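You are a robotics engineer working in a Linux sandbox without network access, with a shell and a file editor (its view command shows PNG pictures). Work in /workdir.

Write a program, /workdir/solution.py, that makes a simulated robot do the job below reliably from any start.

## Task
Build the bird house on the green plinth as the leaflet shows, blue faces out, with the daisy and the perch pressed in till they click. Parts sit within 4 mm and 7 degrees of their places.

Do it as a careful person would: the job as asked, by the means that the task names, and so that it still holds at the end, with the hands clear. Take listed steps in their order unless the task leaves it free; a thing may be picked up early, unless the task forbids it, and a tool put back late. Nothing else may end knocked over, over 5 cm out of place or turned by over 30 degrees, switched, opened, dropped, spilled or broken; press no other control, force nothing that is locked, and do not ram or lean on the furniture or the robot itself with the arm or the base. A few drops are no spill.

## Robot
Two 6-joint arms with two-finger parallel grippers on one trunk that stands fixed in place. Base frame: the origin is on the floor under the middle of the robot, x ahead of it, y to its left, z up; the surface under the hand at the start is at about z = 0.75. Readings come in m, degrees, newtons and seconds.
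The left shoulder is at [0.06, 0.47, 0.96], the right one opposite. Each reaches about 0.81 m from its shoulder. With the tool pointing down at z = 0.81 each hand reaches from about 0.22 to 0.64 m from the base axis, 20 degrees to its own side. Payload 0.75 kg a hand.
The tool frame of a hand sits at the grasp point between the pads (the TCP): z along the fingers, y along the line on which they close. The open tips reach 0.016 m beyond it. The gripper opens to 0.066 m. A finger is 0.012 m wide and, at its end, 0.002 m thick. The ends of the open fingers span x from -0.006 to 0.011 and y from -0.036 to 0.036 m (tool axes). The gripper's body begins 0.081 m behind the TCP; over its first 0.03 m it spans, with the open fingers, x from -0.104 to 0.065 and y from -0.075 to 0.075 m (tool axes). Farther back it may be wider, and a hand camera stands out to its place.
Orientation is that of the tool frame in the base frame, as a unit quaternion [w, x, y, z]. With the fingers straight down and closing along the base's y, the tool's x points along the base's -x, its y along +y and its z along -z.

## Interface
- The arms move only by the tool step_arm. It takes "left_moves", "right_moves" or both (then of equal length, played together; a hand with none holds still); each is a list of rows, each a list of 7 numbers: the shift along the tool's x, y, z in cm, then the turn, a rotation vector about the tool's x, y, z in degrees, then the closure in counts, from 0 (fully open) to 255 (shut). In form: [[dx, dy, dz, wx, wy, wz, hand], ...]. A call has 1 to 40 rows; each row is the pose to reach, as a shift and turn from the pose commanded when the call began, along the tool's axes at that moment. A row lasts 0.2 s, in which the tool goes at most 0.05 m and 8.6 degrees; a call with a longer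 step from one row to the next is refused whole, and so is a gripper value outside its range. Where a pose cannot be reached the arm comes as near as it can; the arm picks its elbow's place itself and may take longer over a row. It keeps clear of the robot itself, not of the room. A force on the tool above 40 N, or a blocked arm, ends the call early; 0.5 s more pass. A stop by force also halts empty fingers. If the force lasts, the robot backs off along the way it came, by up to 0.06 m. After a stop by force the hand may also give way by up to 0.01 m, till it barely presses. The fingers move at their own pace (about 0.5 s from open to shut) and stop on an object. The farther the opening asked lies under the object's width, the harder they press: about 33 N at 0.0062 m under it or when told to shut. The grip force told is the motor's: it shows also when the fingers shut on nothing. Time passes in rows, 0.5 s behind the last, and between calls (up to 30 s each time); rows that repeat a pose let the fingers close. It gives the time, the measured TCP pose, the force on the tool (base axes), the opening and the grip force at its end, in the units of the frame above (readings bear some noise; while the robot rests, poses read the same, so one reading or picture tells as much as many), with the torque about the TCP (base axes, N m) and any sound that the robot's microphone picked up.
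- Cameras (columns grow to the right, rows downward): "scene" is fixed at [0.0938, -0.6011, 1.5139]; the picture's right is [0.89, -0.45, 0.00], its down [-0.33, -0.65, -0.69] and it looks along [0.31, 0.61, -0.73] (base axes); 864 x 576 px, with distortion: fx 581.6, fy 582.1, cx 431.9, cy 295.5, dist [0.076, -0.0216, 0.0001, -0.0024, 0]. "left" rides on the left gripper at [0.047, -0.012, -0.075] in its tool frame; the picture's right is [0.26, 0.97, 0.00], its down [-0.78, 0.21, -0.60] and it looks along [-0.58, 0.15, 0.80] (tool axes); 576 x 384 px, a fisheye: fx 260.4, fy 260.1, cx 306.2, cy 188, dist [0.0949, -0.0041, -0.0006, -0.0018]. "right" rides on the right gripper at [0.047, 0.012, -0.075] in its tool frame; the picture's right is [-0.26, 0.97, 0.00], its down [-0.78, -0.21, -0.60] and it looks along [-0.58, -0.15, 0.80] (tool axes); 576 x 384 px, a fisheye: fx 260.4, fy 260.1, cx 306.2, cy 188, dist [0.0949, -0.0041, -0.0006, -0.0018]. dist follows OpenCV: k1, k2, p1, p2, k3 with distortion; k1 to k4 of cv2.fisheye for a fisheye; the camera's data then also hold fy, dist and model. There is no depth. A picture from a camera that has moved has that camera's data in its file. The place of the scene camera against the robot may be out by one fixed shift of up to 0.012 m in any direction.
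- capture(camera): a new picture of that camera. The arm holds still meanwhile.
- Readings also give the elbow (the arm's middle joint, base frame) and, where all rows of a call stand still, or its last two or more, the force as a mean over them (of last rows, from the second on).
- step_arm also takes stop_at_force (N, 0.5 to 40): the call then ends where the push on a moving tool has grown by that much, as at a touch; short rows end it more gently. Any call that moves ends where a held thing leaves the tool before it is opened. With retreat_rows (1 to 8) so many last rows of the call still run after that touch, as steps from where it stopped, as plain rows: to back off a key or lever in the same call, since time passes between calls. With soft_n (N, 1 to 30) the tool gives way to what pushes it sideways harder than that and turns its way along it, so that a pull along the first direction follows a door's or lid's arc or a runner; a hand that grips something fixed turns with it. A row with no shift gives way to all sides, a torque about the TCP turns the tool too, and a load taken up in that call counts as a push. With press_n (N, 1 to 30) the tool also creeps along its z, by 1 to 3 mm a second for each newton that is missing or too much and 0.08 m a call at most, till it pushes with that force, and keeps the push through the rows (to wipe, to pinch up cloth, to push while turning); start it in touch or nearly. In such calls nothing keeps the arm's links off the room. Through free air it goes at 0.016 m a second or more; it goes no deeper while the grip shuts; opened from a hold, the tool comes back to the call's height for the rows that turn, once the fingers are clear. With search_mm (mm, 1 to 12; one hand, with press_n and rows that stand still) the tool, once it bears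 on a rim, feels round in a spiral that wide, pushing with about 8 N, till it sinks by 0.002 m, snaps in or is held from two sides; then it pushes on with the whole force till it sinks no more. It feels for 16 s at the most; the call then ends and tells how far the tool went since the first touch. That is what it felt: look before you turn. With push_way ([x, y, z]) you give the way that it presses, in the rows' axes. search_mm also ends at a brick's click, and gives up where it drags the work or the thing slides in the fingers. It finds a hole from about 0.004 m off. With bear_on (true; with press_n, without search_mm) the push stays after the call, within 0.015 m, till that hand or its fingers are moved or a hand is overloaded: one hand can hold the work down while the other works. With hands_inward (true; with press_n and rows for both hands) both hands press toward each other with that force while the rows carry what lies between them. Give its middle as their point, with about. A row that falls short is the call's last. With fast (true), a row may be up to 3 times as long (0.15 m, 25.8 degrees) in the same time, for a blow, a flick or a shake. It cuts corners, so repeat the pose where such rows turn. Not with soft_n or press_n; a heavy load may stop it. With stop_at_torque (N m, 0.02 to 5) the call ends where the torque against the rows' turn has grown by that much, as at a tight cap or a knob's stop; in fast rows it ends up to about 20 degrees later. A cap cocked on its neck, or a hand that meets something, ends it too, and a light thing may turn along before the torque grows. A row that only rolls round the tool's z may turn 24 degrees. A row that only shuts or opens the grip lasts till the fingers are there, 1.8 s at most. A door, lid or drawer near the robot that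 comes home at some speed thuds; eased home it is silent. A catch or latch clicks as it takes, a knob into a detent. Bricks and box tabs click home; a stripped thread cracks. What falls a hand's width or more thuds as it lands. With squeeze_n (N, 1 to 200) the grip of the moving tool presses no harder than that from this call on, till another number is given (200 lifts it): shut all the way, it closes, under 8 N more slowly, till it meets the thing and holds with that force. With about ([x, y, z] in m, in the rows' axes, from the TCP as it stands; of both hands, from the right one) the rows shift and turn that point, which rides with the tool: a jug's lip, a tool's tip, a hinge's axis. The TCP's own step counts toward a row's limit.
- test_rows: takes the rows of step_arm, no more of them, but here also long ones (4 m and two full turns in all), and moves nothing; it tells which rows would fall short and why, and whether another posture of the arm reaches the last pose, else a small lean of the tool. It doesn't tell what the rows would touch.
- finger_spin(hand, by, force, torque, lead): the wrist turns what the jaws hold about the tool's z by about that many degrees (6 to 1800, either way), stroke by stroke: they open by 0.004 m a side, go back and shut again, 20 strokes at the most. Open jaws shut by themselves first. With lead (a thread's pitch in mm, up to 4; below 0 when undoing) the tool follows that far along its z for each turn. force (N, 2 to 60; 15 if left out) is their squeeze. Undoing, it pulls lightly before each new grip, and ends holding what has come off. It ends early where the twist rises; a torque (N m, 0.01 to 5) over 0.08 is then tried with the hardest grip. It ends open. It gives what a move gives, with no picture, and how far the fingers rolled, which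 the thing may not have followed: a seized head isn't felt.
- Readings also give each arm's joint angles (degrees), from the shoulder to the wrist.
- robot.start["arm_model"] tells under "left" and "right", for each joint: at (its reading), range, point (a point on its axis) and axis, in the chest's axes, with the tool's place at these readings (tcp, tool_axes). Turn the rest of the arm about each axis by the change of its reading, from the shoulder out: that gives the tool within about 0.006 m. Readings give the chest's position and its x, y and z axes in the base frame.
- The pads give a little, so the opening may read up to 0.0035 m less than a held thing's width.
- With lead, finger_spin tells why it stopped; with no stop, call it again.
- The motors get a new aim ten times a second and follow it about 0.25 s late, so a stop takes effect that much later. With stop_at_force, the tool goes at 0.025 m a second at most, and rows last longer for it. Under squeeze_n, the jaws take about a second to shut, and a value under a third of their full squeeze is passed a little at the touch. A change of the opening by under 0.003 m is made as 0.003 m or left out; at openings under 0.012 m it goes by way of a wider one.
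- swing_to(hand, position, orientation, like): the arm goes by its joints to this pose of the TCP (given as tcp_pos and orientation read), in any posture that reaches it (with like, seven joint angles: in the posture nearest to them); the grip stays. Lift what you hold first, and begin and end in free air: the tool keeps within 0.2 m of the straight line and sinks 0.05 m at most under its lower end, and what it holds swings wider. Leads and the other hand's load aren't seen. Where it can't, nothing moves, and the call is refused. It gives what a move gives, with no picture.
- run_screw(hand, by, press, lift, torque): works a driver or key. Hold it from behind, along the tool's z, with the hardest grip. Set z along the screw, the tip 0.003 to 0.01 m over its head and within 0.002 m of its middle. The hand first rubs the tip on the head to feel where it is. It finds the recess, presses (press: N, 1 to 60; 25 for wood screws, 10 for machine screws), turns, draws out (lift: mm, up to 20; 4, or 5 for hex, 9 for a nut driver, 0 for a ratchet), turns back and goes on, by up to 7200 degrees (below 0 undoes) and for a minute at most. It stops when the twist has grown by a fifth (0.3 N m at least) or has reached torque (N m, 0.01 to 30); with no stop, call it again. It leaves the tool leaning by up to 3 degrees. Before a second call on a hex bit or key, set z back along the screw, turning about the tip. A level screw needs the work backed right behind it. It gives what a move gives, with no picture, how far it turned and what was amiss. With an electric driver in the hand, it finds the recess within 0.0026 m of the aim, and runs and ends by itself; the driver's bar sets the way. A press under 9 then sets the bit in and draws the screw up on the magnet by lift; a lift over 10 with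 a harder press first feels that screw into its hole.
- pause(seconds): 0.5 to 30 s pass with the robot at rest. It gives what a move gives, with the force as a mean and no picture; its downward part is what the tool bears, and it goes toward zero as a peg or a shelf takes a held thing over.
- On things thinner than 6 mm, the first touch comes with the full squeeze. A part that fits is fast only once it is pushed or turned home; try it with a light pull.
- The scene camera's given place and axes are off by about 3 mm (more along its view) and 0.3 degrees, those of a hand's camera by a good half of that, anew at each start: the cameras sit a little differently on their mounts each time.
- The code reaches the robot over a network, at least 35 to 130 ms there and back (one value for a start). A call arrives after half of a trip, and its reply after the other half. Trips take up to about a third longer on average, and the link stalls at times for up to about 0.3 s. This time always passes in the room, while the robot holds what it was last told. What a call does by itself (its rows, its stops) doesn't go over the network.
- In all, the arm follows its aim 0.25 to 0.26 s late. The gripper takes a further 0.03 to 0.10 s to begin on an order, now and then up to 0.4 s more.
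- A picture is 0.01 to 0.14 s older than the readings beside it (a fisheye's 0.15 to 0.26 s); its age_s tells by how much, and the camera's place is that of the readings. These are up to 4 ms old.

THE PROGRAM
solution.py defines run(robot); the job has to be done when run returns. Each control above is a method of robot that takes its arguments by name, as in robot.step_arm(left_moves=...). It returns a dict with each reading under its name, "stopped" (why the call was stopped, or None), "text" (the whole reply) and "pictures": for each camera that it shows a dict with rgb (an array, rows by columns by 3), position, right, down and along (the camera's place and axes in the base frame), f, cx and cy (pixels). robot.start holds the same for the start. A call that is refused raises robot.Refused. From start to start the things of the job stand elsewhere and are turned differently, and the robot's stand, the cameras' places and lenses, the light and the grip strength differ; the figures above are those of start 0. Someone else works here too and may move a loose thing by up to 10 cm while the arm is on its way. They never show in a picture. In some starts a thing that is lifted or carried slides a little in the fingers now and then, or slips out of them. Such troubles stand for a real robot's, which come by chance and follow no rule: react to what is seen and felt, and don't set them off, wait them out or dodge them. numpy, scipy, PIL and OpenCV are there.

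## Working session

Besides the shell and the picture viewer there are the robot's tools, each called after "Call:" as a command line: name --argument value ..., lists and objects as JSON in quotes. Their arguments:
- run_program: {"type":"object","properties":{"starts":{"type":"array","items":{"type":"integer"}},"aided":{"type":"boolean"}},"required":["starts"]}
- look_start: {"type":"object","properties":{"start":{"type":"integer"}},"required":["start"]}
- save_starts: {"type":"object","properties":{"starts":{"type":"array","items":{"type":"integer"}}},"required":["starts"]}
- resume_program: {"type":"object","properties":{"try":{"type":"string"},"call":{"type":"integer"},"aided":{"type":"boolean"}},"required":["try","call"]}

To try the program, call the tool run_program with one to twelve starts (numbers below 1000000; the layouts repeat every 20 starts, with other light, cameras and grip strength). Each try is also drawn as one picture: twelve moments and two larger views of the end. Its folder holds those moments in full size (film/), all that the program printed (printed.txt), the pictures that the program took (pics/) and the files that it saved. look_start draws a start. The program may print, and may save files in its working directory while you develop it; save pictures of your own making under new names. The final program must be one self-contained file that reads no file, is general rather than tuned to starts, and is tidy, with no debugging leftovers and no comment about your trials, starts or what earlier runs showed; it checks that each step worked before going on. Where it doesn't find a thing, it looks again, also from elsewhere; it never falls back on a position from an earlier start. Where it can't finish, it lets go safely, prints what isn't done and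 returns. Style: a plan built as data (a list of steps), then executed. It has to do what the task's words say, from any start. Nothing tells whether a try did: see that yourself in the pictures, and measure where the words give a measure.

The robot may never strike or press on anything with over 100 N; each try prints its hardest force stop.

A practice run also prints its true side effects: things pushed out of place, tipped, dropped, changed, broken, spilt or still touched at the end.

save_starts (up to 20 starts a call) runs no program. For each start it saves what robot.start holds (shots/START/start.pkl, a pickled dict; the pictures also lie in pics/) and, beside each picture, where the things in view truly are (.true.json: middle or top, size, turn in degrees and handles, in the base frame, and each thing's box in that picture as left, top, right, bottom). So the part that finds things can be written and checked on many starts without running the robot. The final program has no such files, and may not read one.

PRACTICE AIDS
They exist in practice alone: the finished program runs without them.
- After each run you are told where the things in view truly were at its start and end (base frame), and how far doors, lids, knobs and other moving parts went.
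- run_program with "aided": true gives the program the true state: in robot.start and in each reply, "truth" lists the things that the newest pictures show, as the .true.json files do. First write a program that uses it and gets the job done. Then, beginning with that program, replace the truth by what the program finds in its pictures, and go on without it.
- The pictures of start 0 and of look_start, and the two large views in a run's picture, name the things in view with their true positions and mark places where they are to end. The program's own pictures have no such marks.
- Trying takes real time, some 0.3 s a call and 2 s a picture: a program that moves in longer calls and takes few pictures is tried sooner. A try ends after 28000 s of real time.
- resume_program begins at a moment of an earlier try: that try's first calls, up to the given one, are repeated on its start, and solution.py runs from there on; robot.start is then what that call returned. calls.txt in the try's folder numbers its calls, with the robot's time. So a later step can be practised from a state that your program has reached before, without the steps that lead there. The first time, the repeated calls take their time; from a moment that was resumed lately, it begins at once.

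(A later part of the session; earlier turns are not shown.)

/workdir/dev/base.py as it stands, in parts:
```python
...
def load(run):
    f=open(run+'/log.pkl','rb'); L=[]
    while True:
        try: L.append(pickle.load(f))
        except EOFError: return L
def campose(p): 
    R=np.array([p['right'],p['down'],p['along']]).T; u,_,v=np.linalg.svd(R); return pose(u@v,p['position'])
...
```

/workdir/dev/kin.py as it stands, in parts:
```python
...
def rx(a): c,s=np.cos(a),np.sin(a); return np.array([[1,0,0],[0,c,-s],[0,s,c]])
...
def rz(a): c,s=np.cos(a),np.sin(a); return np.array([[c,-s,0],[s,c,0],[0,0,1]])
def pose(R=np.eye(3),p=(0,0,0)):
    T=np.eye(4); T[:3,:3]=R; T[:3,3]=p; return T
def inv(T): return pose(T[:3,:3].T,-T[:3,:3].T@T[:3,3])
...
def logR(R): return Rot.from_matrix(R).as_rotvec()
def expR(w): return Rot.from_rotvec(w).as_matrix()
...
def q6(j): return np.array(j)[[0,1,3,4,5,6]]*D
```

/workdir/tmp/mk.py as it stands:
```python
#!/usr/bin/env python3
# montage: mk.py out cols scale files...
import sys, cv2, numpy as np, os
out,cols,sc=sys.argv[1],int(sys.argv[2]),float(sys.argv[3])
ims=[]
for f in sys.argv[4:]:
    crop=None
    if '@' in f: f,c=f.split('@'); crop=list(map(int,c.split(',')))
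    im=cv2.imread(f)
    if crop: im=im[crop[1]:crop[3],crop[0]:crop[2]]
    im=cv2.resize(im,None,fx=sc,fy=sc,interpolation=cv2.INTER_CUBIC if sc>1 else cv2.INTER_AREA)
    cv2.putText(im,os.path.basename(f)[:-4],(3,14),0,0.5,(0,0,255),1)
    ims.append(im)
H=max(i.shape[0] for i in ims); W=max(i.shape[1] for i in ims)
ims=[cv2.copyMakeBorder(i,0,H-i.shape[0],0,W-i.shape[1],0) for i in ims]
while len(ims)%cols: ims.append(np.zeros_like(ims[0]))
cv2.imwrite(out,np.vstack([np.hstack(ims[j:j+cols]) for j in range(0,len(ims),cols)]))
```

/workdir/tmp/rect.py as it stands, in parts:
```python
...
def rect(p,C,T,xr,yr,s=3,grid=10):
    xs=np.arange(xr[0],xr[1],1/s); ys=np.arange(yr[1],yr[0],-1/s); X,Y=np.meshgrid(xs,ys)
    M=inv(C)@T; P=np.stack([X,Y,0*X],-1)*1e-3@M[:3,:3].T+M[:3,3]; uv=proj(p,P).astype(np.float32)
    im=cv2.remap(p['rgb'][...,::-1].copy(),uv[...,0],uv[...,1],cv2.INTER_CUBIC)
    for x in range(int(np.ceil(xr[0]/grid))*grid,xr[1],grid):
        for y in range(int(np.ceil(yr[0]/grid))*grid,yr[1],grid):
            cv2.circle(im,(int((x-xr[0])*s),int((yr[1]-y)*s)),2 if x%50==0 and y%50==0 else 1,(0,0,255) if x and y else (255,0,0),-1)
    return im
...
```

View /workdir/tmp/a.jpg

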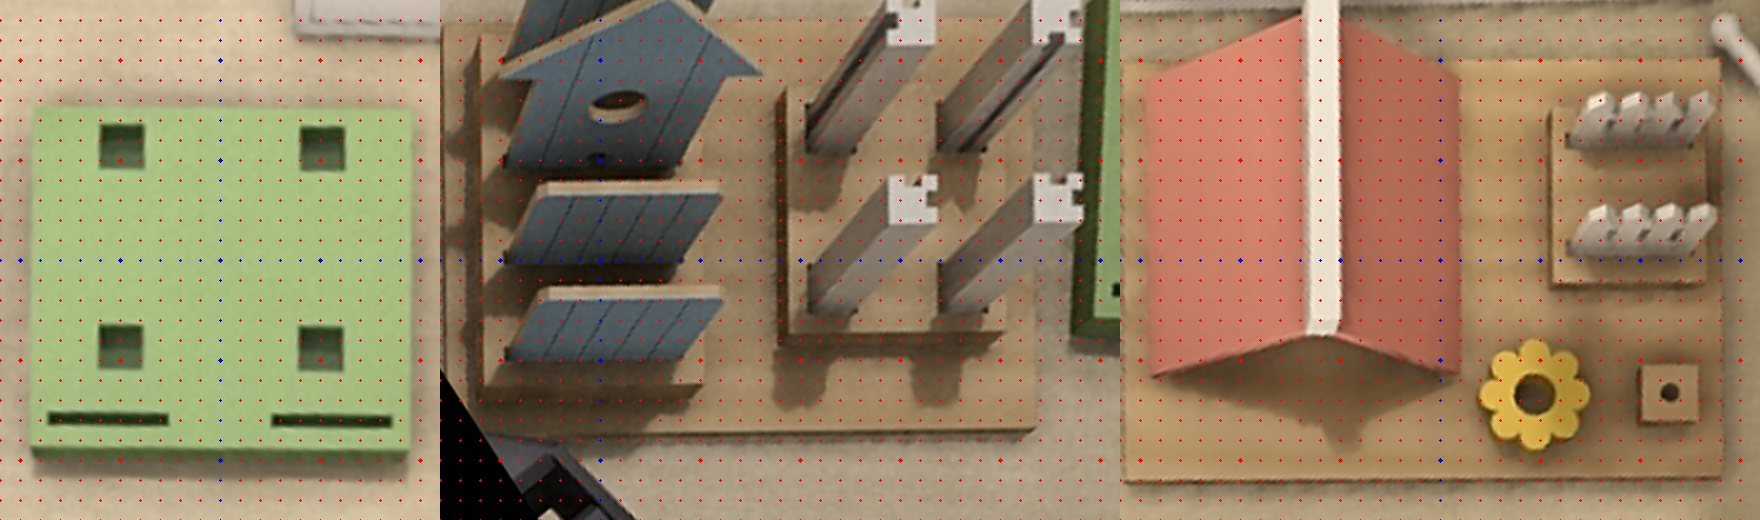

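```bash
cd /workdir; cat > dev/vis.py <<'E'
import numpy as np, cv2
from kin import *
from scipy.spatial import ConvexHull
I4=np.eye(4)
def move(T,P): return P@T[:3,:3].T+T[:3,3]
def rect_(x0,x1,y0,y1): return np.array([[x0,y0],[x1,y0],[x1,y1],[x0,y1]],float)
def sq(x,y,w,h): return rect_(x-w/2,x+w/2,y-h/2,y+h/2)
def circle(x,y,r,n=24): a=np.arange(n)*2*np.pi/n; return np.c_[x+r*np.cos(a),y+r*np.sin(a)]
UPRIGHT=pose(rx(np.pi/2))   # outline (x,z), extrusion toward -y
class Shape:
    def __init__(s,hulls=True): s.E=[]; s.H=[]; s.hulls=hulls
    def edge(s,F,a,b,n1,n2,kind):
        R=F[:3,:3]; s.E.append((R@a+F[:3,3],R@b+F[:3,3],R@n1,R@n2,kind))
    def prism(s,out,z0,z1,F=I4,smooth=False,solid=True,sides=None):
        out=np.array(out,float); n=len(out); Z=np.array([0,0,1.])
        t=np.roll(out,-1,0)-out; N=np.c_[t[:,1],-t[:,0],np.zeros(n)]; N/=np.linalg.norm(N,axis=1)[:,None]
        for i in range(n):
            a,b=out[i],out[(i+1)%n]
            s.edge(F,np.r_[a,z1],np.r_[b,z1],Z,N[i],0); s.edge(F,np.r_[a,z0],np.r_[b,z0],-Z,N[i],0)
            if np.cross(N[i-1],N[i])[2]>0: s.edge(F,np.r_[a,z0],np.r_[a,z1],N[i-1],N[i],1 if smooth else 0)
        if solid: s.block(out,z0,z1,F)
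    def block(s,out,z0,z1,F=I4):
        if not s.hulls: return
        out=np.array(out,float); P=move(F,np.r_[np.c_[out,np.full(len(out),z0)],np.c_[out,np.full(len(out),z1)]])
        s.H.append(np.unique(ConvexHull(P).equations.round(6),axis=0))
    def lathe(s,prof,F=I4,n=20):
        a=(np.arange(n)+0.5)*2*np.pi/n; b=np.arange(n)*2*np.pi/n
        def nrm(k,j): dr,dz=np.subtract(prof[k+1],prof[k]); v=np.array([dz*np.cos(a[j]),dz*np.sin(a[j]),-dr]); return v/np.linalg.norm(v)
        def pt(k,j): return np.array([prof[k][0]*np.cos(b[j%n]),prof[k][0]*np.sin(b[j%n]),prof[k][1]])
        for k in range(len(prof)-1):
            for j in range(n):
                if abs(prof[k+1][1]-prof[k][1])>1e-9: s.edge(F,pt(k,j),pt(k+1,j),nrm(k,j-1),nrm(k,j),1)
                if k and nrm(k-1,j)@(pt(k+1,j)+pt(k+1,j+1)-pt(k,j)-pt(k,j+1))<0: s.edge(F,pt(k,j),pt(k,j+1),nrm(k-1,j),nrm(k,j),1)
            if s.hulls and abs(prof[k+1][1]-prof[k][1])>1e-9:
                s.H.append(np.unique(ConvexHull(move(F,np.array([pt(i,j) for i in (k,k+1) for j in range(0,n,2)]))).equations.round(6),axis=0))
    def rim(s,out,z,F=I4,up=1):
        n=np.array([0,0,1.*up])
        for a,b in zip(out,np.roll(out,-1,0)): s.edge(F,np.r_[a,z],np.r_[b,z],n,n,2)
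    def stripe(s,a,b,z,F=I4):
        n=np.array([0,0,1.]); s.edge(F,np.r_[a,z],np.r_[b,z],n,n,3)
    def done(s):
        s.A,s.B,s.N1,s.N2,s.K=[np.array(x) for x in zip(*s.E)]; s.A=s.A*1e-3; s.B=s.B*1e-3
        s.H=[h*[1,1,1,1e-3] for h in s.H]; return s
class View:
    def __init__(s,p):
        s.p=p; s.rgb=p['rgb'].astype(np.float32); s.h,s.w=s.rgb.shape[:2]
        s.free=np.ones((s.h,s.w),np.uint8)
        if p['model']=='fisheye':
            dark=(cv2.GaussianBlur(s.rgb.max(2),(0,0),1)<85).astype(np.uint8)
            dark=cv2.morphologyEx(dark,cv2.MORPH_OPEN,np.ones((5,5))); n,l=cv2.connectedComponents(dark)
            keep=np.setdiff1d(np.r_[l[-1],l[:,0],l[100:,-1]],[0]); s.free=1-cv2.dilate(np.isin(l,keep).astype(np.uint8),np.ones((11,11)))
    def proj(s,Pc):
        p=s.p; x,y,z=Pc[...,0],Pc[...,1],Pc[...,2]; d=p['dist']
        if p['model']=='fisheye':
            r=np.hypot(x,y)+1e-12; t=np.minimum(np.arctan2(r,z),1.5); t2=t*t; k=t*(1+t2*(d[0]+t2*(d[1]+t2*(d[2]+t2*d[3]))))/r; u,v=x*k,y*k
        else:
            z=np.maximum(z,1e-3); a,b=x/z,y/z; r2=np.minimum(a*a+b*b,2); k=1+r2*(d[0]+r2*(d[1]+r2*d[4])); u=a*k+2*d[2]*a*b+d[3]*(r2+2*a*a); v=b*k+d[2]*(r2+2*b*b)+2*d[3]*a*b
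        return np.stack([u*p['f']+p['cx'],v*p['fy']+p['cy']],-1)
    def rays(s,uv):
        p=s.p; K=np.array([[p['f'],0,p['cx']],[0,p['fy'],p['cy']],[0,0,1]]); uv=np.array(uv,float).reshape(-1,1,2)
        xy=(cv2.fisheye.undistortPoints if p['model']=='fisheye' else cv2.undistortPoints)(uv,K,np.array(p['dist'],float))[:,0]
        v=np.c_[xy,np.ones(len(xy))]; return v/np.linalg.norm(v,axis=1)[:,None]
    def usable(s,uv,m=3):
        u,v=np.round(uv).astype(int).T; ok=(u>=m)&(u<s.w-m)&(v>=m)&(v<s.h-m)
        ok[ok]=s.free[v[ok],u[ok]]>0; return ok
def hidden(Pc,others,eps=3e-4):
    # Pc in the camera frame; others: (shape, pose in camera)
    out=np.zeros(len(Pc),bool)
    for sh,M in others:
        Mi=inv(M); o=Mi[:3,3]; d=Pc@Mi[:3,:3].T
        for h in sh.H:
            a=h[:,:3]@o+h[:,3]+eps; b=d@h[:,:3].T
            with np.errstate(all='ignore'): t=-a/b
            out|=np.maximum(np.where(b<0,t,0).max(1),0)<np.where(b>=0,t,1).min(1).clip(None,1)
    return out
def samples(v,sh,M,others,gap=4):
    c=inv(M)[:3,3]; mid=(sh.A+sh.B)/2; ray=c-mid; ray/=np.linalg.norm(ray,axis=1)[:,None]
    f1=(sh.N1*ray).sum(1); f2=(sh.N2*ray).sum(1)
    sil=(f1>0)!=(f2>0); crease=np.minimum(f1,f2)>0.12
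    e=np.nonzero(sil|(crease&(sh.K!=1)))[0]
    L=np.linalg.norm(v.proj(move(M,sh.A[e]))-v.proj(move(M,sh.B[e])),axis=1).clip(0,600)
    n=np.where(L>1,np.maximum(1,L//gap),0).astype(int); idx=np.repeat(e,n); fr=(np.arange(n.sum())-np.repeat(np.cumsum(n)-n,n)+0.5)/np.repeat(n,n)
    P=sh.A[idx]+(sh.B[idx]-sh.A[idx])*fr[:,None]; Pc=move(M,P); uv=v.proj(Pc)
    ok=v.usable(uv)&(Pc[:,2]>0.01); ok[ok]=~hidden(Pc[ok],others)
    idx,fr,P,Pc,uv=idx[ok],fr[ok],P[ok],Pc[ok],uv[ok]
    t=v.proj(move(M,P+(sh.B[idx]-sh.A[idx])*1e-3))-uv; t/=np.linalg.norm(t,axis=1)[:,None]+1e-12
    return dict(idx=idx,fr=fr,P=P,uv=uv,n=np.c_[t[:,1],-t[:,0]],K=sh.K[idx],sil=sil[idx])
CW=np.array([[0.333,0.333,0.333],[0.9,-0.9,0],[0.45,0.45,-0.9]],np.float32)
def profiles(v,uv,n,R,st=0.5):
    o=np.arange(-R-1.5,R+1.51,st); t=np.c_[-n[:,1],n[:,0]]; acc=0
    for k in (-1.3,0,1.3):
        g=((uv+k*t)[:,None]+o[None,:,None]*n[:,None]).astype(np.float32)
        acc=acc+cv2.remap(v.rgb,g[...,0],g[...,1],cv2.INTER_LINEAR,borderMode=cv2.BORDER_REPLICATE)
    return o,acc/3
def measure(v,S,R):
    if len(S['uv'])==0: return np.zeros(0),np.zeros(0)
    o,pr=profiles(v,S['uv'],S['n'],R); c=pr@CW.T
    g=np.linalg.norm(c[:,4:]+c[:,3:-1]-c[:,1:-3]-c[:,:-4],axis=2)/2
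    ln=(c[:,:-6,0]+c[:,6:,0]-2*c[:,3:-3,0]).clip(0); ln=np.pad(ln,((0,0),(1,1)),'edge')
    g=np.where((S['K']==3)[:,None],ln,g); o=o[2:-2]
    pk=(g[:,1:-1]>g[:,:-2])&(g[:,1:-1]>=g[:,2:])&(g[:,1:-1]>5)
    sc=np.where(pk,np.minimum(g[:,1:-1],25)*np.exp(-0.5*(o[1:-1]/(0.7*R))**2),0); j=sc.argmax(1)+1; i=np.arange(len(j))
    a,b,cc=g[i,j-1],g[i,j],g[i,j+1]; off=o[j]+0.5*0.5*(a-cc)/np.minimum(a-2*b+cc,-1e-6)
    w=np.where(sc.max(1)>0,np.minimum(b/20,1),0); return np.where(w>0,off,0),w
def draw(v,sets,sc=2):
    im=cv2.resize(v.p['rgb'][...,::-1].copy(),None,fx=sc,fy=sc,interpolation=cv2.INTER_CUBIC)
    for uv,col in sets:
        for u in uv: cv2.circle(im,tuple(np.round(((u+0.5)*sc-0.5)*8).astype(int).tolist()),5,col,-1,cv2.LINE_AA,3)
    return im
E
cat > dev/shapes0.py <<'E'
from vis import *
PAR=dict(hole=23.5,hx=50,hy0=-35,hy1=65,slx=56,sly=-72,slw=61,slh=7.5,
 gw=8,gd=5.5,st=22,eave=95,dz=68,dr=14,pz=32,pr=4,
 bt=6,r1x=-90,r1y=8,r1w=110,r1h=182,r1z=31,r2x=60,r2y=15,r2w=110,r2h=116,r2z=31,
 rw=78,rl=70,rz0=4,rt=6,rh=80,bw=15,bl=152,bz=78,
 fx=100,fy=32,fw=78,fh=86,kx=125,ky=-62,kw=28,kz=22,kr=4.5,
 pw=12,pp=16,ps=48,rail0=18,rail1=38,rail2=44,
 dR=18.5,dp=7.5,di=10,dt=11,ds=13,
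 ph=8,pp_=3.5,pl=6,pc=7.5,pct=3,psr=5.5)
def shapes(p,H=True):
    S={}; g=type('G',(),p)
    s=S['plinth']=Shape(H); s.prism(sq(0,0,190,170),0,26)
    for k in (-1,1):
        for y in (g.hy0,g.hy1): s.rim(sq(k*g.hx,y,g.hole,g.hole),26)
        s.rim(sq(k*g.slx,g.sly,g.slw,g.slh),26)
    s=S['post']=Shape(H); w=g.gw/2; d=11-g.gd
    s.prism([(-11,-11),(11,-11),(11,-w),(d,-w),(d,w),(11,w),(11,11),(w,11),(w,d),(-w,d),(-w,11),(-11,11)],0,115,solid=False)
    for r in ((-11,d,-11,d),(-11,11,-11,-w),(-11,-w,-11,11),(w,11,w,11)): s.block(rect_(*r),0,115)
    s=S['wall']=Shape(H); s.prism(rect_(-43,43,0,95),-3,3,UPRIGHT)
    for k in (-1,0,1): s.stripe((k*g.st,2),(k*g.st,93),3,UPRIGHT)
    for n in ('back','front'):
        s=S[n]=Shape(H); s.prism([(-43,0),(43,0),(43,g.eave),(61,g.eave),(0,156),(-61,g.eave),(-43,g.eave)],-3,3,UPRIGHT,solid=False)
        s.block(rect_(-43,43,0,100),-3,3,UPRIGHT); s.block([(61,g.eave),(0,156),(-61,g.eave)],-3,3,UPRIGHT)
        for k in (-1,1): s.stripe((k*g.st,2),(k*g.st,128),3,UPRIGHT)
        s.stripe((0,90 if n=='front' else 2),(0,150),3,UPRIGHT)
    for k in (-1,1): s.rim(circle(0,g.dz,g.dr),3*k,UPRIGHT,k); s.rim(circle(0,g.pz,g.pr,12),3*k,UPRIGHT,k)
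    s=S['boardL']=Shape(H); s.prism(sq(0,0,300,210),0,g.bt); s.prism(sq(g.r1x,g.r1y,g.r1w,g.r1h),g.bt,g.r1z); s.prism(sq(g.r2x,g.r2y,g.r2w,g.r2h),g.bt,g.r2z)
    s=S['boardR']=Shape(H); s.prism(sq(0,0,300,210),0,9); s.prism(sq(g.fx,g.fy,g.fw,g.fh),9,23); s.prism(sq(g.kx,g.ky,g.kw,g.kw),9,g.kz); s.rim(circle(g.kx,g.ky,g.kr,12),g.kz)
    s=S['roof']=Shape(H); t=g.rt/2**.5
    s.prism([(g.rw-t,g.rz0-t),(g.rw,g.rz0),(0,g.rh),(0,g.rh-2*t)],-g.rl,g.rl,UPRIGHT); s.prism([(-g.rw,g.rz0),(t-g.rw,g.rz0-t),(0,g.rh-2*t),(0,g.rh)],-g.rl,g.rl,UPRIGHT)
    s.prism(rect_(-g.bw/2,g.bw/2,g.bz,100),-g.bl/2,g.bl/2,UPRIGHT)
    s=S['fence']=Shape(H)
    out=[(-30,0),(30,0)]
    for i in (3,2,1,0):
        x=(i-1.5)*g.pp; out+=[(x+g.pw/2,g.ps),(x,58),(x-g.pw/2,g.ps)]
        if i: out+=[(x-g.pw/2,g.rail2),(x-g.pp+g.pw/2,g.rail2)]
        s.block([(x-g.pw/2,0),(x+g.pw/2,0),(x+g.pw/2,g.ps),(x,58),(x-g.pw/2,g.ps)],-3,3,UPRIGHT)
    s.prism(out,-3,3,UPRIGHT,solid=False); s.block(rect_(-30,30,0,g.rail0),-3,3,UPRIGHT)
    s=S['daisy']=Shape(H); out=[]
    for i in range(8):
        a=i*np.pi/4
        for b in np.linspace(-80,80,7)*D: out.append((g.dR*np.cos(a)+g.dp*np.cos(a+b),g.dR*np.sin(a)+g.dp*np.sin(a+b)))
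        s.block(circle(g.dR*np.cos(a),g.dR*np.sin(a),g.dp,8),17-g.dt,17)
    s.prism(out,17-g.dt,17,smooth=True,solid=False); s.block(circle(0,0,g.dR,8),17-g.dt,17); s.rim(circle(0,0,g.di),17)
    s=S['peg']=Shape(H); z=49-g.ph
    s.lathe([(0,0),(g.pp_,0),(g.pp_,g.pl),(g.pc,g.pl),(g.pc,g.pl+g.pct),(g.psr,g.pl+g.pct)]+[(g.psr,z-g.ph*0.73)]+[(g.ph*np.cos(a*D),z+g.ph*np.sin(a*D)) for a in (-25,0,25,50,72,90)])
    return {k:s.done() for k,s in S.items()}
E
cat > tmp/ba0.py <<'E'
import sys; sys.path.insert(0,'dev')
from base import *; from shapes0 import *
S=shapes(PAR); L=load('runs/003_start0')
def P(x,y,z,yaw): return pose(rz(yaw*D),[x,y,z])
B=[('plinth',P(.429,.044,.75,-77)),('boardL',P(.423,.336,.75,-84)),('boardR',P(.432,-.233,.75,-90)),
 ('post',P(.388,.292,.763,-84)),('post',P(.467,.3,.763,6)),('post',P(.394,.227,.763,-84)),('post',P(.474,.236,.763,-174)),
 ('wall',P(.343,.408,.763,-84)),('wall',P(.391,.413,.763,-84)),('front',P(.438,.418,.763,-84)@pose(rx(-3*D))),('back',P(.486,.423,.763,-84)@pose(rx(-1*D))),
 ('fence',P(.438,-.333,.763,-90)),('fence',P(.491,-.333,.763,-90)),('roof',P(.452,-.173,.759,-90)),('daisy',P(.364,-.285,.759,-90)),
 ('peg',P(.351,-.373,.767,79)@pose(rx(90*D))@pose(p=[0,0,-.0245]))]
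V=[]
for n,kw,r in L:
    if n=='step_arm': last=r
    if n=='capture' and kw['camera']!='scene':
        p=r['pictures'][kw['camera']]; V.append(dict(p=p,arm=kw['camera'],C0=campose(p),q=q6(last[kw['camera']+'_joint angles'])))
def allsamples(v,C,gap=4):
    Ms=[inv(C)@T for n,T in B]; oth=[(S[n],M) for (n,T),M in zip(B,Ms) if np.linalg.norm(M[:3,3])<0.45]
    return [samples(v,S[n],M,oth,gap) if np.linalg.norm(M[:3,3])<0.42 else None for (n,T),M in zip(B,Ms)]
if __name__=='__main__':
  from scipy.optimize import least_squares
  for i,d in enumerate(V):
    v=View(d['p']); C=d['C0']; c=cv2.GaussianBlur(v.rgb@CW.T,(0,0),1.5); gx=cv2.Sobel(c,-1,1,0); gy=cv2.Sobel(c,-1,0,1)
    G=np.array([np.minimum(np.linalg.norm(gx*np.cos(a)+gy*np.sin(a),axis=2),60)*v.free for a in np.arange(8)*np.pi/8]); G=G-0.6*G.mean(0)
    for rng,st in ((7,0.7),(1,0.25)):
        SS=allsamples(v,C,8); Pc=np.concatenate([move(inv(C)@T,s['P'][s['K']!=3]) for (n,T),s in zip(B,SS) if s]); nn=np.concatenate([s['n'][s['K']!=3] for s in SS if s]); k=np.round(np.arctan2(nn[:,1],nn[:,0])/(np.pi/8)).astype(int)%8
        piv=-np.array([0,0,0.12]); a=np.arange(-rng,rng+.01,st)*D; best=(-1e9,)
        for z in a[::2]:
            W=np.array([[x,y,z] for x in a for y in a]); Rs=Rot.from_rotvec(W).as_matrix()
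            uv=np.round(v.proj(np.einsum('kij,ni->knj',Rs,Pc-piv)+piv)).astype(int); sc=G[k,uv[...,1].clip(0,383),uv[...,0].clip(0,575)].sum(1); j=sc.argmax()
            if sc[j]>best[0]: best=(sc[j],Rs[j])
        C=C@pose(p=piv)@pose(best[1])@pose(p=-piv)
    for R in (8,6,4,3):
        SS=allsamples(v,C); Pw=[];U=[];N=[];Wt=[]
        for (n,T),s in zip(B,SS):
            if s is None: continue
            o,w=measure(v,s,R); Pw.append(move(T,s['P'])); U.append(s['uv']+o[:,None]*s['n']); N.append(s['n']); Wt.append(w*(0.3 if 'board' in n else 1))
        Pw,U,N,Wt=map(np.concatenate,(Pw,U,N,Wt))
        f=lambda x:((v.proj(move(inv(C@pose(expR(x[3:]),x[:3])),Pw))-U)*N).sum(1)*Wt
        x=least_squares(f,np.zeros(6),loss='cauchy',f_scale=R/5,x_scale=[1,1,1,5,5,5]).x; C=C@pose(expR(x[3:]),x[:3])
    d['C']=C; print(i,d['arm'],((C[:3,3]-d['C0'][:3,3])*1e3).round(1),(logR(C[:3,:3]@d['C0'][:3,:3].T)/D).round(2),(np.abs(f(x))[Wt>0]<1).mean().round(2))
    cv2.imwrite(f'tmp/o{i:02d}.jpg',draw(v,[(s['uv'],(0,0,255)) for s in allsamples(v,C) if s]))
  pickle.dump((V,B),open('tmp/V.pkl','wb'))
E
time python3 tmp/ba0.py; python3 tmp/mk.py tmp/a.jpg 2 0.9 tmp/o{06,12,19,24,28,31}.jpg@100,0,1050,560
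```

```text
0 left [-5.  -8.8 -5.8] [ 1.58 -3.46  0.98] 0.9
1 left [-2.9 -9.3 -0.4] [-0.2  -2.95 -0.58] 0.87
2 left [ -3.3 -11.4  -1.2] [ 0.59 -3.19 -0.25] 0.89
3 left [ -4.5 -11.9   0.8] [ 1.06 -2.91  0.05] 0.79
4 left [-3.8 -9.8 -2. ] [ 1.07 -3.17  0.21] 0.84
5 left [-0.4 -5.4 -5.2] [ 2.99 -2.18  0.33] 0.9
6 left [ 2.4 -6.6  0.3] [ 1.3  -2.48 -0.24] 0.81
7 left [ 0.9 -5.4  0.2] [ 0.7  -3.07 -0.18] 0.88
8 left [-2.  -3.5  0.5] [ 1.28 -3.07  0.28] 0.82
9 left [-5.3 -4.7 -0.6] [ 2.46 -2.01  0.29] 0.92
10 left [-4.5 -4.7  1.9] [ 1.84 -3.15  0.44] 0.91
11 left [ 0.2 -5.4 -3.2] [ 3.35 -2.44  0.08] 0.93
12 left [ 2.8 -2.4  3.4] [ 1.65 -1.73 -0.81] 0.84
13 left [ 0.9 -3.1  0.8] [ 2.84 -0.93 -0.14] 0.85
14 left [-4.8 -4.9  1.4] [ 3.39 -1.13  0.38] 0.85
15 left [-4.1 -6.1  3.3] [ 2.97 -2.17  0.03] 0.93
16 left [-4.3 -4.6  2.9] [ 3.26 -1.48  0.25] 0.92
17 left [ 3.3 -4.4  2.5] [ 0.98 -2.49 -0.63] 0.84
18 right [3.1 1.5 4.3] [-1.69  0.68 -2.97] 0.85
19 right [ 5.2 -0.7  3.5] [ 0.37  1.27 -3.11] 0.79
20 right [ 4.  -0.3  3. ] [-0.32 -0.29 -3.15] 0.85
21 right [-2.8  0.6 -0.4] [ 0.66  0.94 -3.72] 0.75
22 right [-10.4  -8.5   1.4] [ 1.18  0.48 -3.67] 1.0
23 right [ 1.7 -3.   1.7] [ 0.38  0.28 -2.97] 0.82
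24 right [-2.1  0.8 -4. ] [ 1.46 -0.81 -3.34] 0.83
25 right [-0.2 -3.1 -2. ] [ 2.2   2.53 -2.24] 0.85
26 right [ 0.1 -2.6  0.1] [ 0.41  2.25 -2.79] 0.78
27 right [ 5.3 -1.2  3.5] [-0.55  1.52 -3.13] 0.76
28 right [ 2.8 -6.6  1.4] [ 3.2   2.19 -1.74] 0.75
29 right [ 1.3 -1.1  1.7] [-0.08  3.16 -3.4 ] 0.7
30 right [ 0.5 -0.6  5. ] [-0.74  0.02 -3.21] 0.78
31 right [5.2 4.9 8. ] [-1.18  3.46 -3.19] 0.78
32 right [-1.3 -1.8  0.8] [ 0.8   1.77 -3.18] 0.75
real	0m17.534s
user	0m16.444s
sys	0m0.499s
```

View /workdir/tmp/a.jpg

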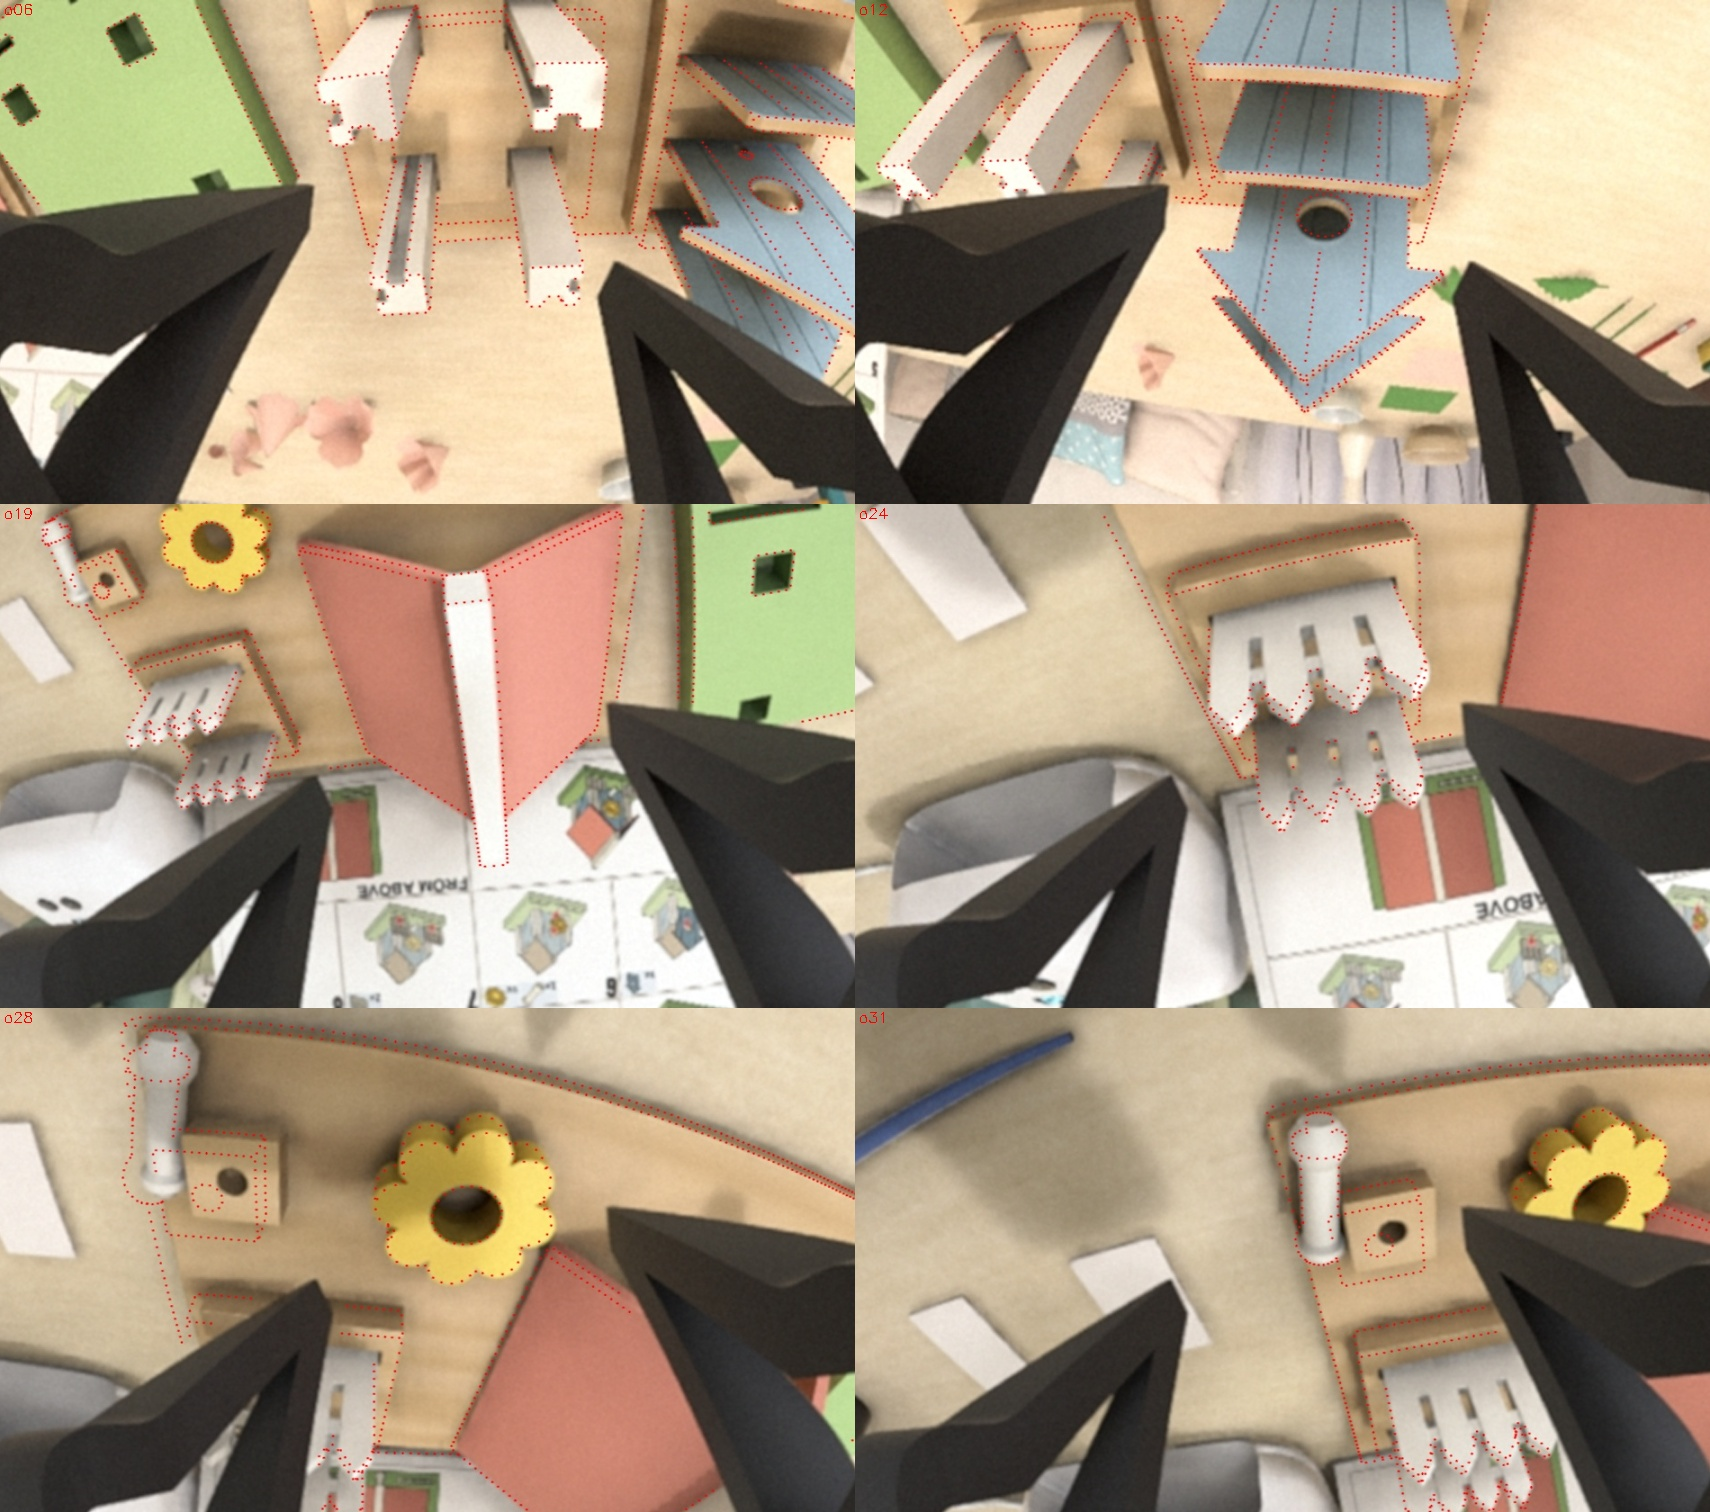

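```bash
cd /workdir; cat > tmp/r2.py <<'E'
import sys; sys.path.insert(0,'dev'); sys.path.insert(0,'tmp')
from base import *; from rect import rect; from vis import *
V,B=pickle.load(open('tmp/V.pkl','rb'))
F=UPRIGHT@pose(p=[0,0,.003])
a=rect(V[12]['p'],V[12]['C'],B[7][1]@F,(-50,50),(0,160),4)
b=rect(V[6]['p'],V[6]['C'],B[9][1]@F,(-65,65),(0,160),4)
c=rect(V[24]['p'],V[24]['C'],B[11][1]@F,(-40,40),(-10,70),8)
d=rect(V[5]['p'],V[5]['C'],B[1][1]@pose(p=[0,0,.031]),(-160,160),(-110,110),2)
d=cv2.copyMakeBorder(d,0,640-d.shape[0],0,0,0)
cv2.imwrite('tmp/a.jpg',np.hstack([a,b,c,d]))
E
python3 tmp/r2.py
```

```text
(no output)
```

View /workdir/tmp/a.jpg

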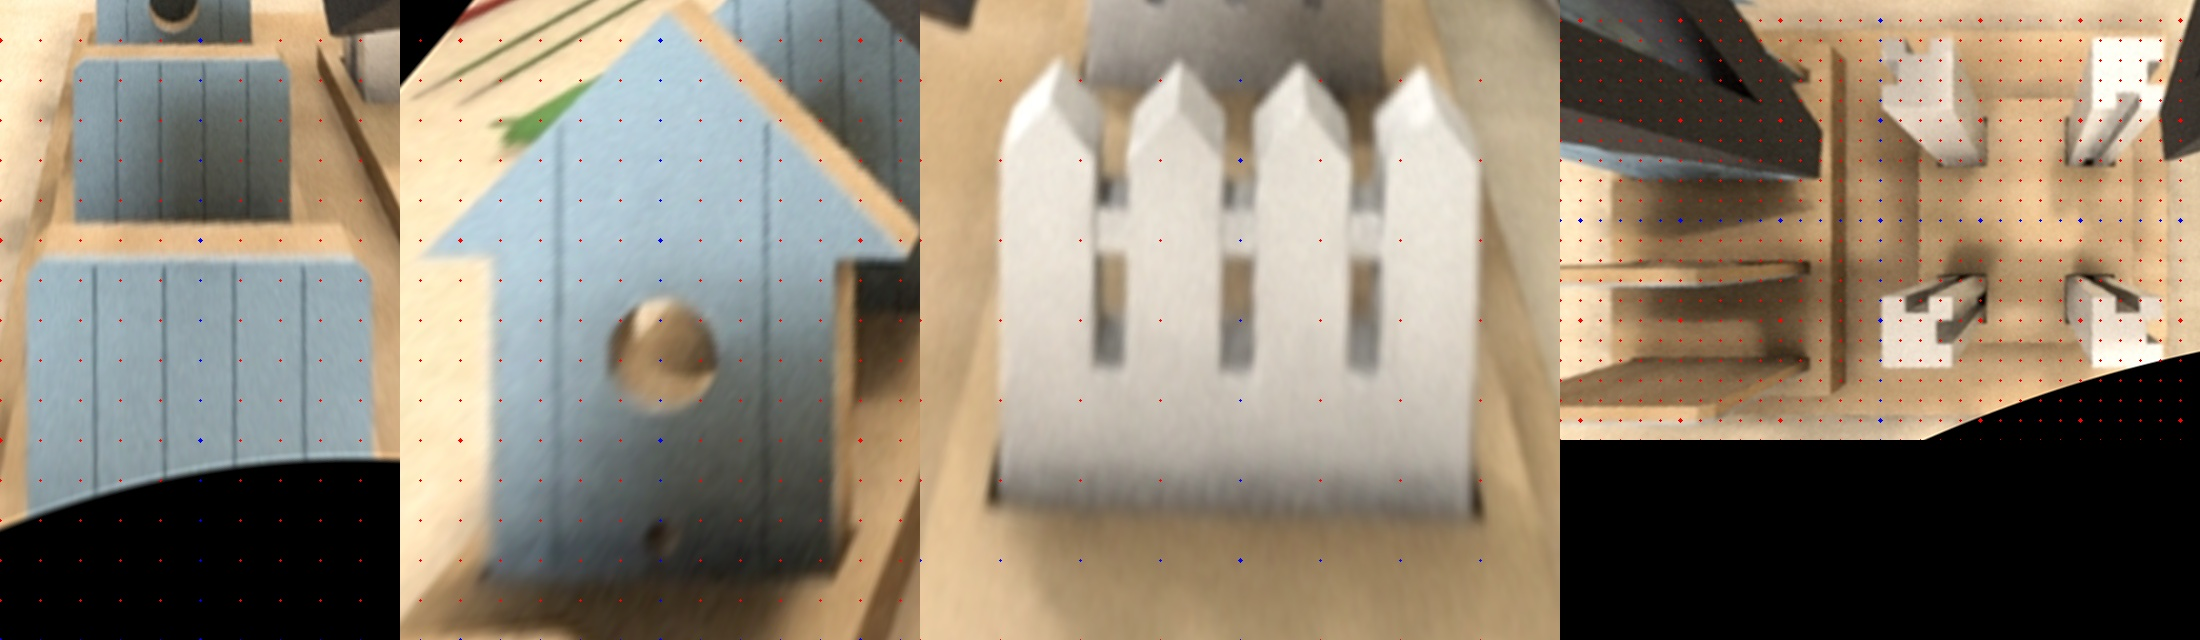

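```bash
cd /workdir; python3 - <<'E'
s=open('dev/shapes0.py').read()
s=s.replace("st=22,eave=95,dz=68,dr=14,pz=32","st=25.8,eave=95,dz=72,dr=14,pz=26")
s=s.replace("r1x=-90,r1y=8,r1w=110,r1h=182","r1x=-80,r1y=0,r1w=110,r1h=172").replace("r2x=60,r2y=15,r2w=110,r2h=116","r2x=72.5,r2y=0,r2w=107,r2h=122")
s=s.replace("kx=125,ky=-62","kx=120,ky=-66").replace("ps=48,rail0=18","ps=50,rail0=24")
s=s.replace("s.prism(rect_(-43,43,0,95),-3,3,UPRIGHT)","s.prism([(-40,0),(40,0),(43,3),(43,92),(40,95),(-40,95),(-43,92),(-43,3)],-3,3,UPRIGHT)")
s=s.replace("for k in (-1,0,1): s.stripe","for k in (-1,-1/3,1/3,1): s.stripe")
s=s.replace("        s.stripe((0,90 if n=='front' else 2),(0,150),3,UPRIGHT)\n","        if n=='back':\n            for k in (-1/3,1/3): s.stripe((k*g.st,2),(k*g.st,140),3,UPRIGHT)\n")
s=s.replace("        s.block([(x-g.pw/2,0)","        if i: s.rim(rect_(x-g.pp+g.pw/2,x-g.pw/2,g.rail0,g.rail1),3,UPRIGHT); s.rim(rect_(x-g.pp+g.pw/2,x-g.pw/2,g.rail0,g.rail1),-3,UPRIGHT,-1)\n        s.block([(x-g.pw/2,0)")
s=s.replace("gw=8,","PW=190,PD=170,PH=26,a=11,th=3,ww=43,gw=8,").replace("sq(0,0,190,170),0,26)","sq(0,0,g.PW,g.PD),26-g.PH,26)")
s=s.replace("s.prism([(-11,-11),(11,-11),(11,-w),(d,-w),(d,w),(11,w),(11,11),(w,11),(w,d),(-w,d),(-w,11),(-11,11)]","a=g.a; s.prism([(-a,-a),(a,-a),(a,-w),(d,-w),(d,w),(a,w),(a,a),(w,a),(w,d),(-w,d),(-w,a),(-a,a)]")
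open('dev/shapes0.py','w').write(s)
E
cat > tmp/ba1.py <<'E'
import sys; sys.path.insert(0,'dev')
from base import *; from shapes0 import *
V,B=pickle.load(open('tmp/V.pkl','rb')); B=[list(b) for b in B]; B0=[T.copy() for n,T in B]
del V[22]
par=dict(PAR); keys=list(par); views=[View(d['p']) for d in V]
def tw(x): return pose(expR(x[3:]),x[:3])
def allsamples(v,C,S,gap=4):
    Ms=[inv(C)@T for n,T in B]; oth=[(S[n],M) for (n,T),M in zip(B,Ms) if np.linalg.norm(M[:3,3])<0.45]
    return [samples(v,S[n],M,oth,gap) if np.linalg.norm(M[:3,3])<0.36 else None for (n,T),M in zip(B,Ms)]
nv,nb,nk=len(V),len(B),len(keys); N=6*nv+6*nb+nk
for R in (7,7,6,5,4,4,3,3,2.5,2.5,2):
    S=shapes(par); dS=[shapes({**par,k:par[k]+0.01},False) for k in keys]
    H=np.zeros((N,N)); b=np.zeros(N); res={}
    for i,(d,v) in enumerate(zip(V,views)):
        for j,((n,T),s) in enumerate(zip(B,allsamples(v,d['C'],S))):
            if s is None or len(s['uv'])<3: continue
            o,w=measure(v,s,R); M=inv(d['C'])@T; Pc=move(M,s['P'])
            g=np.stack([((v.proj(Pc+e*1e-5)-s['uv'])*s['n']).sum(1)/1e-5 for e in np.eye(3)],1); gb=g@M[:3,:3]
            J=np.zeros((len(o),N)); J[:,6*i:6*i+6]=-np.c_[g,np.cross(Pc,g)]; J[:,6*(nv+j):6*(nv+j)+6]=np.c_[gb,np.cross(s['P'],gb)]
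            for k,SS in enumerate(dS):
                sh=SS[n]
                if len(sh.A)==len(S[n].A): J[:,6*(nv+nb)+k]=((sh.A[s['idx']]*(1-s['fr'][:,None])+sh.B[s['idx']]*s['fr'][:,None]-s['P'])*gb).sum(1)/0.01
            W=w/(1+(o/(R/4))**2)*(0.3 if 'board' in n else 1); H+=J.T@(J*W[:,None]); b+=J.T@(W*o); res.setdefault(n,[]).extend(o[w>0])
    for j in range(nb):
        E=inv(B[j][1])@B0[j]; e=np.r_[E[:3,3],logR(E[:3,:3])]; flat=B[j][0] in('plinth','boardL','boardR','roof','daisy')
        I=1/np.array([2e-4,2e-4,2e-5 if flat else 2e-4,1e-4 if flat else 0.01,1e-4 if flat else 0.01,0.003])**2; k=6*(nv+j); H[k:k+6,k:k+6]+=np.diag(I); b[k:k+6]+=I*e
    for k,key in enumerate(keys): H[N-nk+k,N-nk+k]+=0.1; b[N-nk+k]+=0.1*(PAR[key]-par[key])
    x=np.linalg.solve(H+1e-6*np.eye(N),b)*1.3
    for i,d in enumerate(V): d['C']=d['C']@tw(x[6*i:6*i+6])
    for j in range(nb): B[j][1]=B[j][1]@tw(x[6*(nv+j):6*(nv+j)+6])
    for k,key in enumerate(keys): par[key]+=x[N-nk+k]
print({n:round(np.median(np.abs(r)),2) for n,r in res.items()})
print(' '.join(f'{k}={v:.2f}' for k,v in par.items()))
S=shapes(par)
for n,T in B: M=inv(B[1][1] if n in('post','wall','front','back') else B[2][1] if n in('fence','roof','daisy','peg') else I4)@T; print(n,(M[:3,3]*1e3).round(1),(logR(M[:3,:3])/D).round(1))
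for i,(d,v) in enumerate(zip(V,views)): cv2.imwrite(f'tmp/o{i:02d}.jpg',draw(v,[(s['uv'],(0,0,255)) for s in allsamples(v,d['C'],S) if s],3))
pickle.dump((V,B,par),open('tmp/V1.pkl','wb'))
E
time python3 tmp/ba1.py | sed 's/np.float..//g'; python3 tmp/mk.py tmp/a.jpg 3 1 tmp/o05.jpg@620,0,1220,600 tmp/o08.jpg@620,0,1220,600 tmp/o19.jpg@620,0,1220,600 tmp/o27.jpg@350,0,1100,480 tmp/o29.jpg@700,150,1200,600 tmp/o31.jpg@700,150,1200,600
```

```text
{'plinth': (0.1), 'boardR': (0.33), 'post': (0.17), 'roof': (0.16), 'boardL': (0.3), 'wall': (0.21), 'front': (0.24), 'back': (0.21), 'fence': (0.31), 'daisy': (0.15), 'peg': (0.48)}
hole=22.29 hx=49.95 hy0=-35.03 hy1=64.86 slx=55.94 sly=-71.00 slw=60.37 slh=6.41 PW=189.86 PD=169.76 PH=25.59 a=10.89 th=3.00 ww=43.00 gw=7.19 gd=4.97 st=26.06 eave=95.10 dz=70.25 dr=13.73 pz=24.72 pr=4.38 bt=8.33 r1x=-79.94 r1y=0.04 r1w=109.57 r1h=175.76 r1z=30.02 r2x=72.69 r2y=-0.11 r2w=108.58 r2h=123.04 r2z=26.45 rw=77.96 rl=74.14 rz0=4.32 rt=4.77 rh=81.73 bw=14.16 bl=152.10 bz=75.69 fx=100.49 fy=30.81 fw=75.73 fh=86.34 kx=120.25 ky=-66.04 kw=27.78 kz=20.47 kr=4.57 pw=11.95 pp=16.05 ps=52.48 rail0=24.33 rail1=39.35 rail2=45.35 dR=19.15 dp=7.98 di=10.22 dt=11.74 ds=13.00 ph=7.18 pp_=5.51 pl=2.88 pc=7.57 pct=7.19 psr=5.63
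plinth [429.1  44.2 750. ] [ -0.    0.  -76.7]
boardL [423.  336.1 750. ] [  0.  -0. -84.]
boardR [ 432.2 -232.9  750. ] [  0.   0. -90.]
post [ 40.2 -39.6  12.8] [ 0.1 -0.1 -0. ]
post [40.3 40.2 12.8] [-0.1 -0.  90. ]
post [105.3 -39.9  13. ] [-0.1 -0.2 -0. ]
post [105.1  40.3  13. ] [  0.  -0. -90.]
wall [-79.9 -72.2  12.9] [-0.1 -0.1  0.1]
wall [-79.9 -24.1  12.9] [-0.  -0.1  0. ]
front [-79.8  23.5  13.3] [-3.4 -0.1  0. ]
back [-79.9  71.7  13.2] [-1.2 -0.  -0.1]
fence [100.    5.5  13.9] [ 0.2  0.3 -0. ]
fence [100.1  58.6  13.7] [-0.   0.2  0. ]
roof [-59.8  19.9   9. ] [-0. -0. -0.]
daisy [ 52.3 -68.1   9. ] [-0.  -0.  -0.1]
peg [ 135.8 -105.4   16.8] [ 11.  122.6 121.3]
real	0m36.728s
user	0m47.052s
sys	0m0.525s
```

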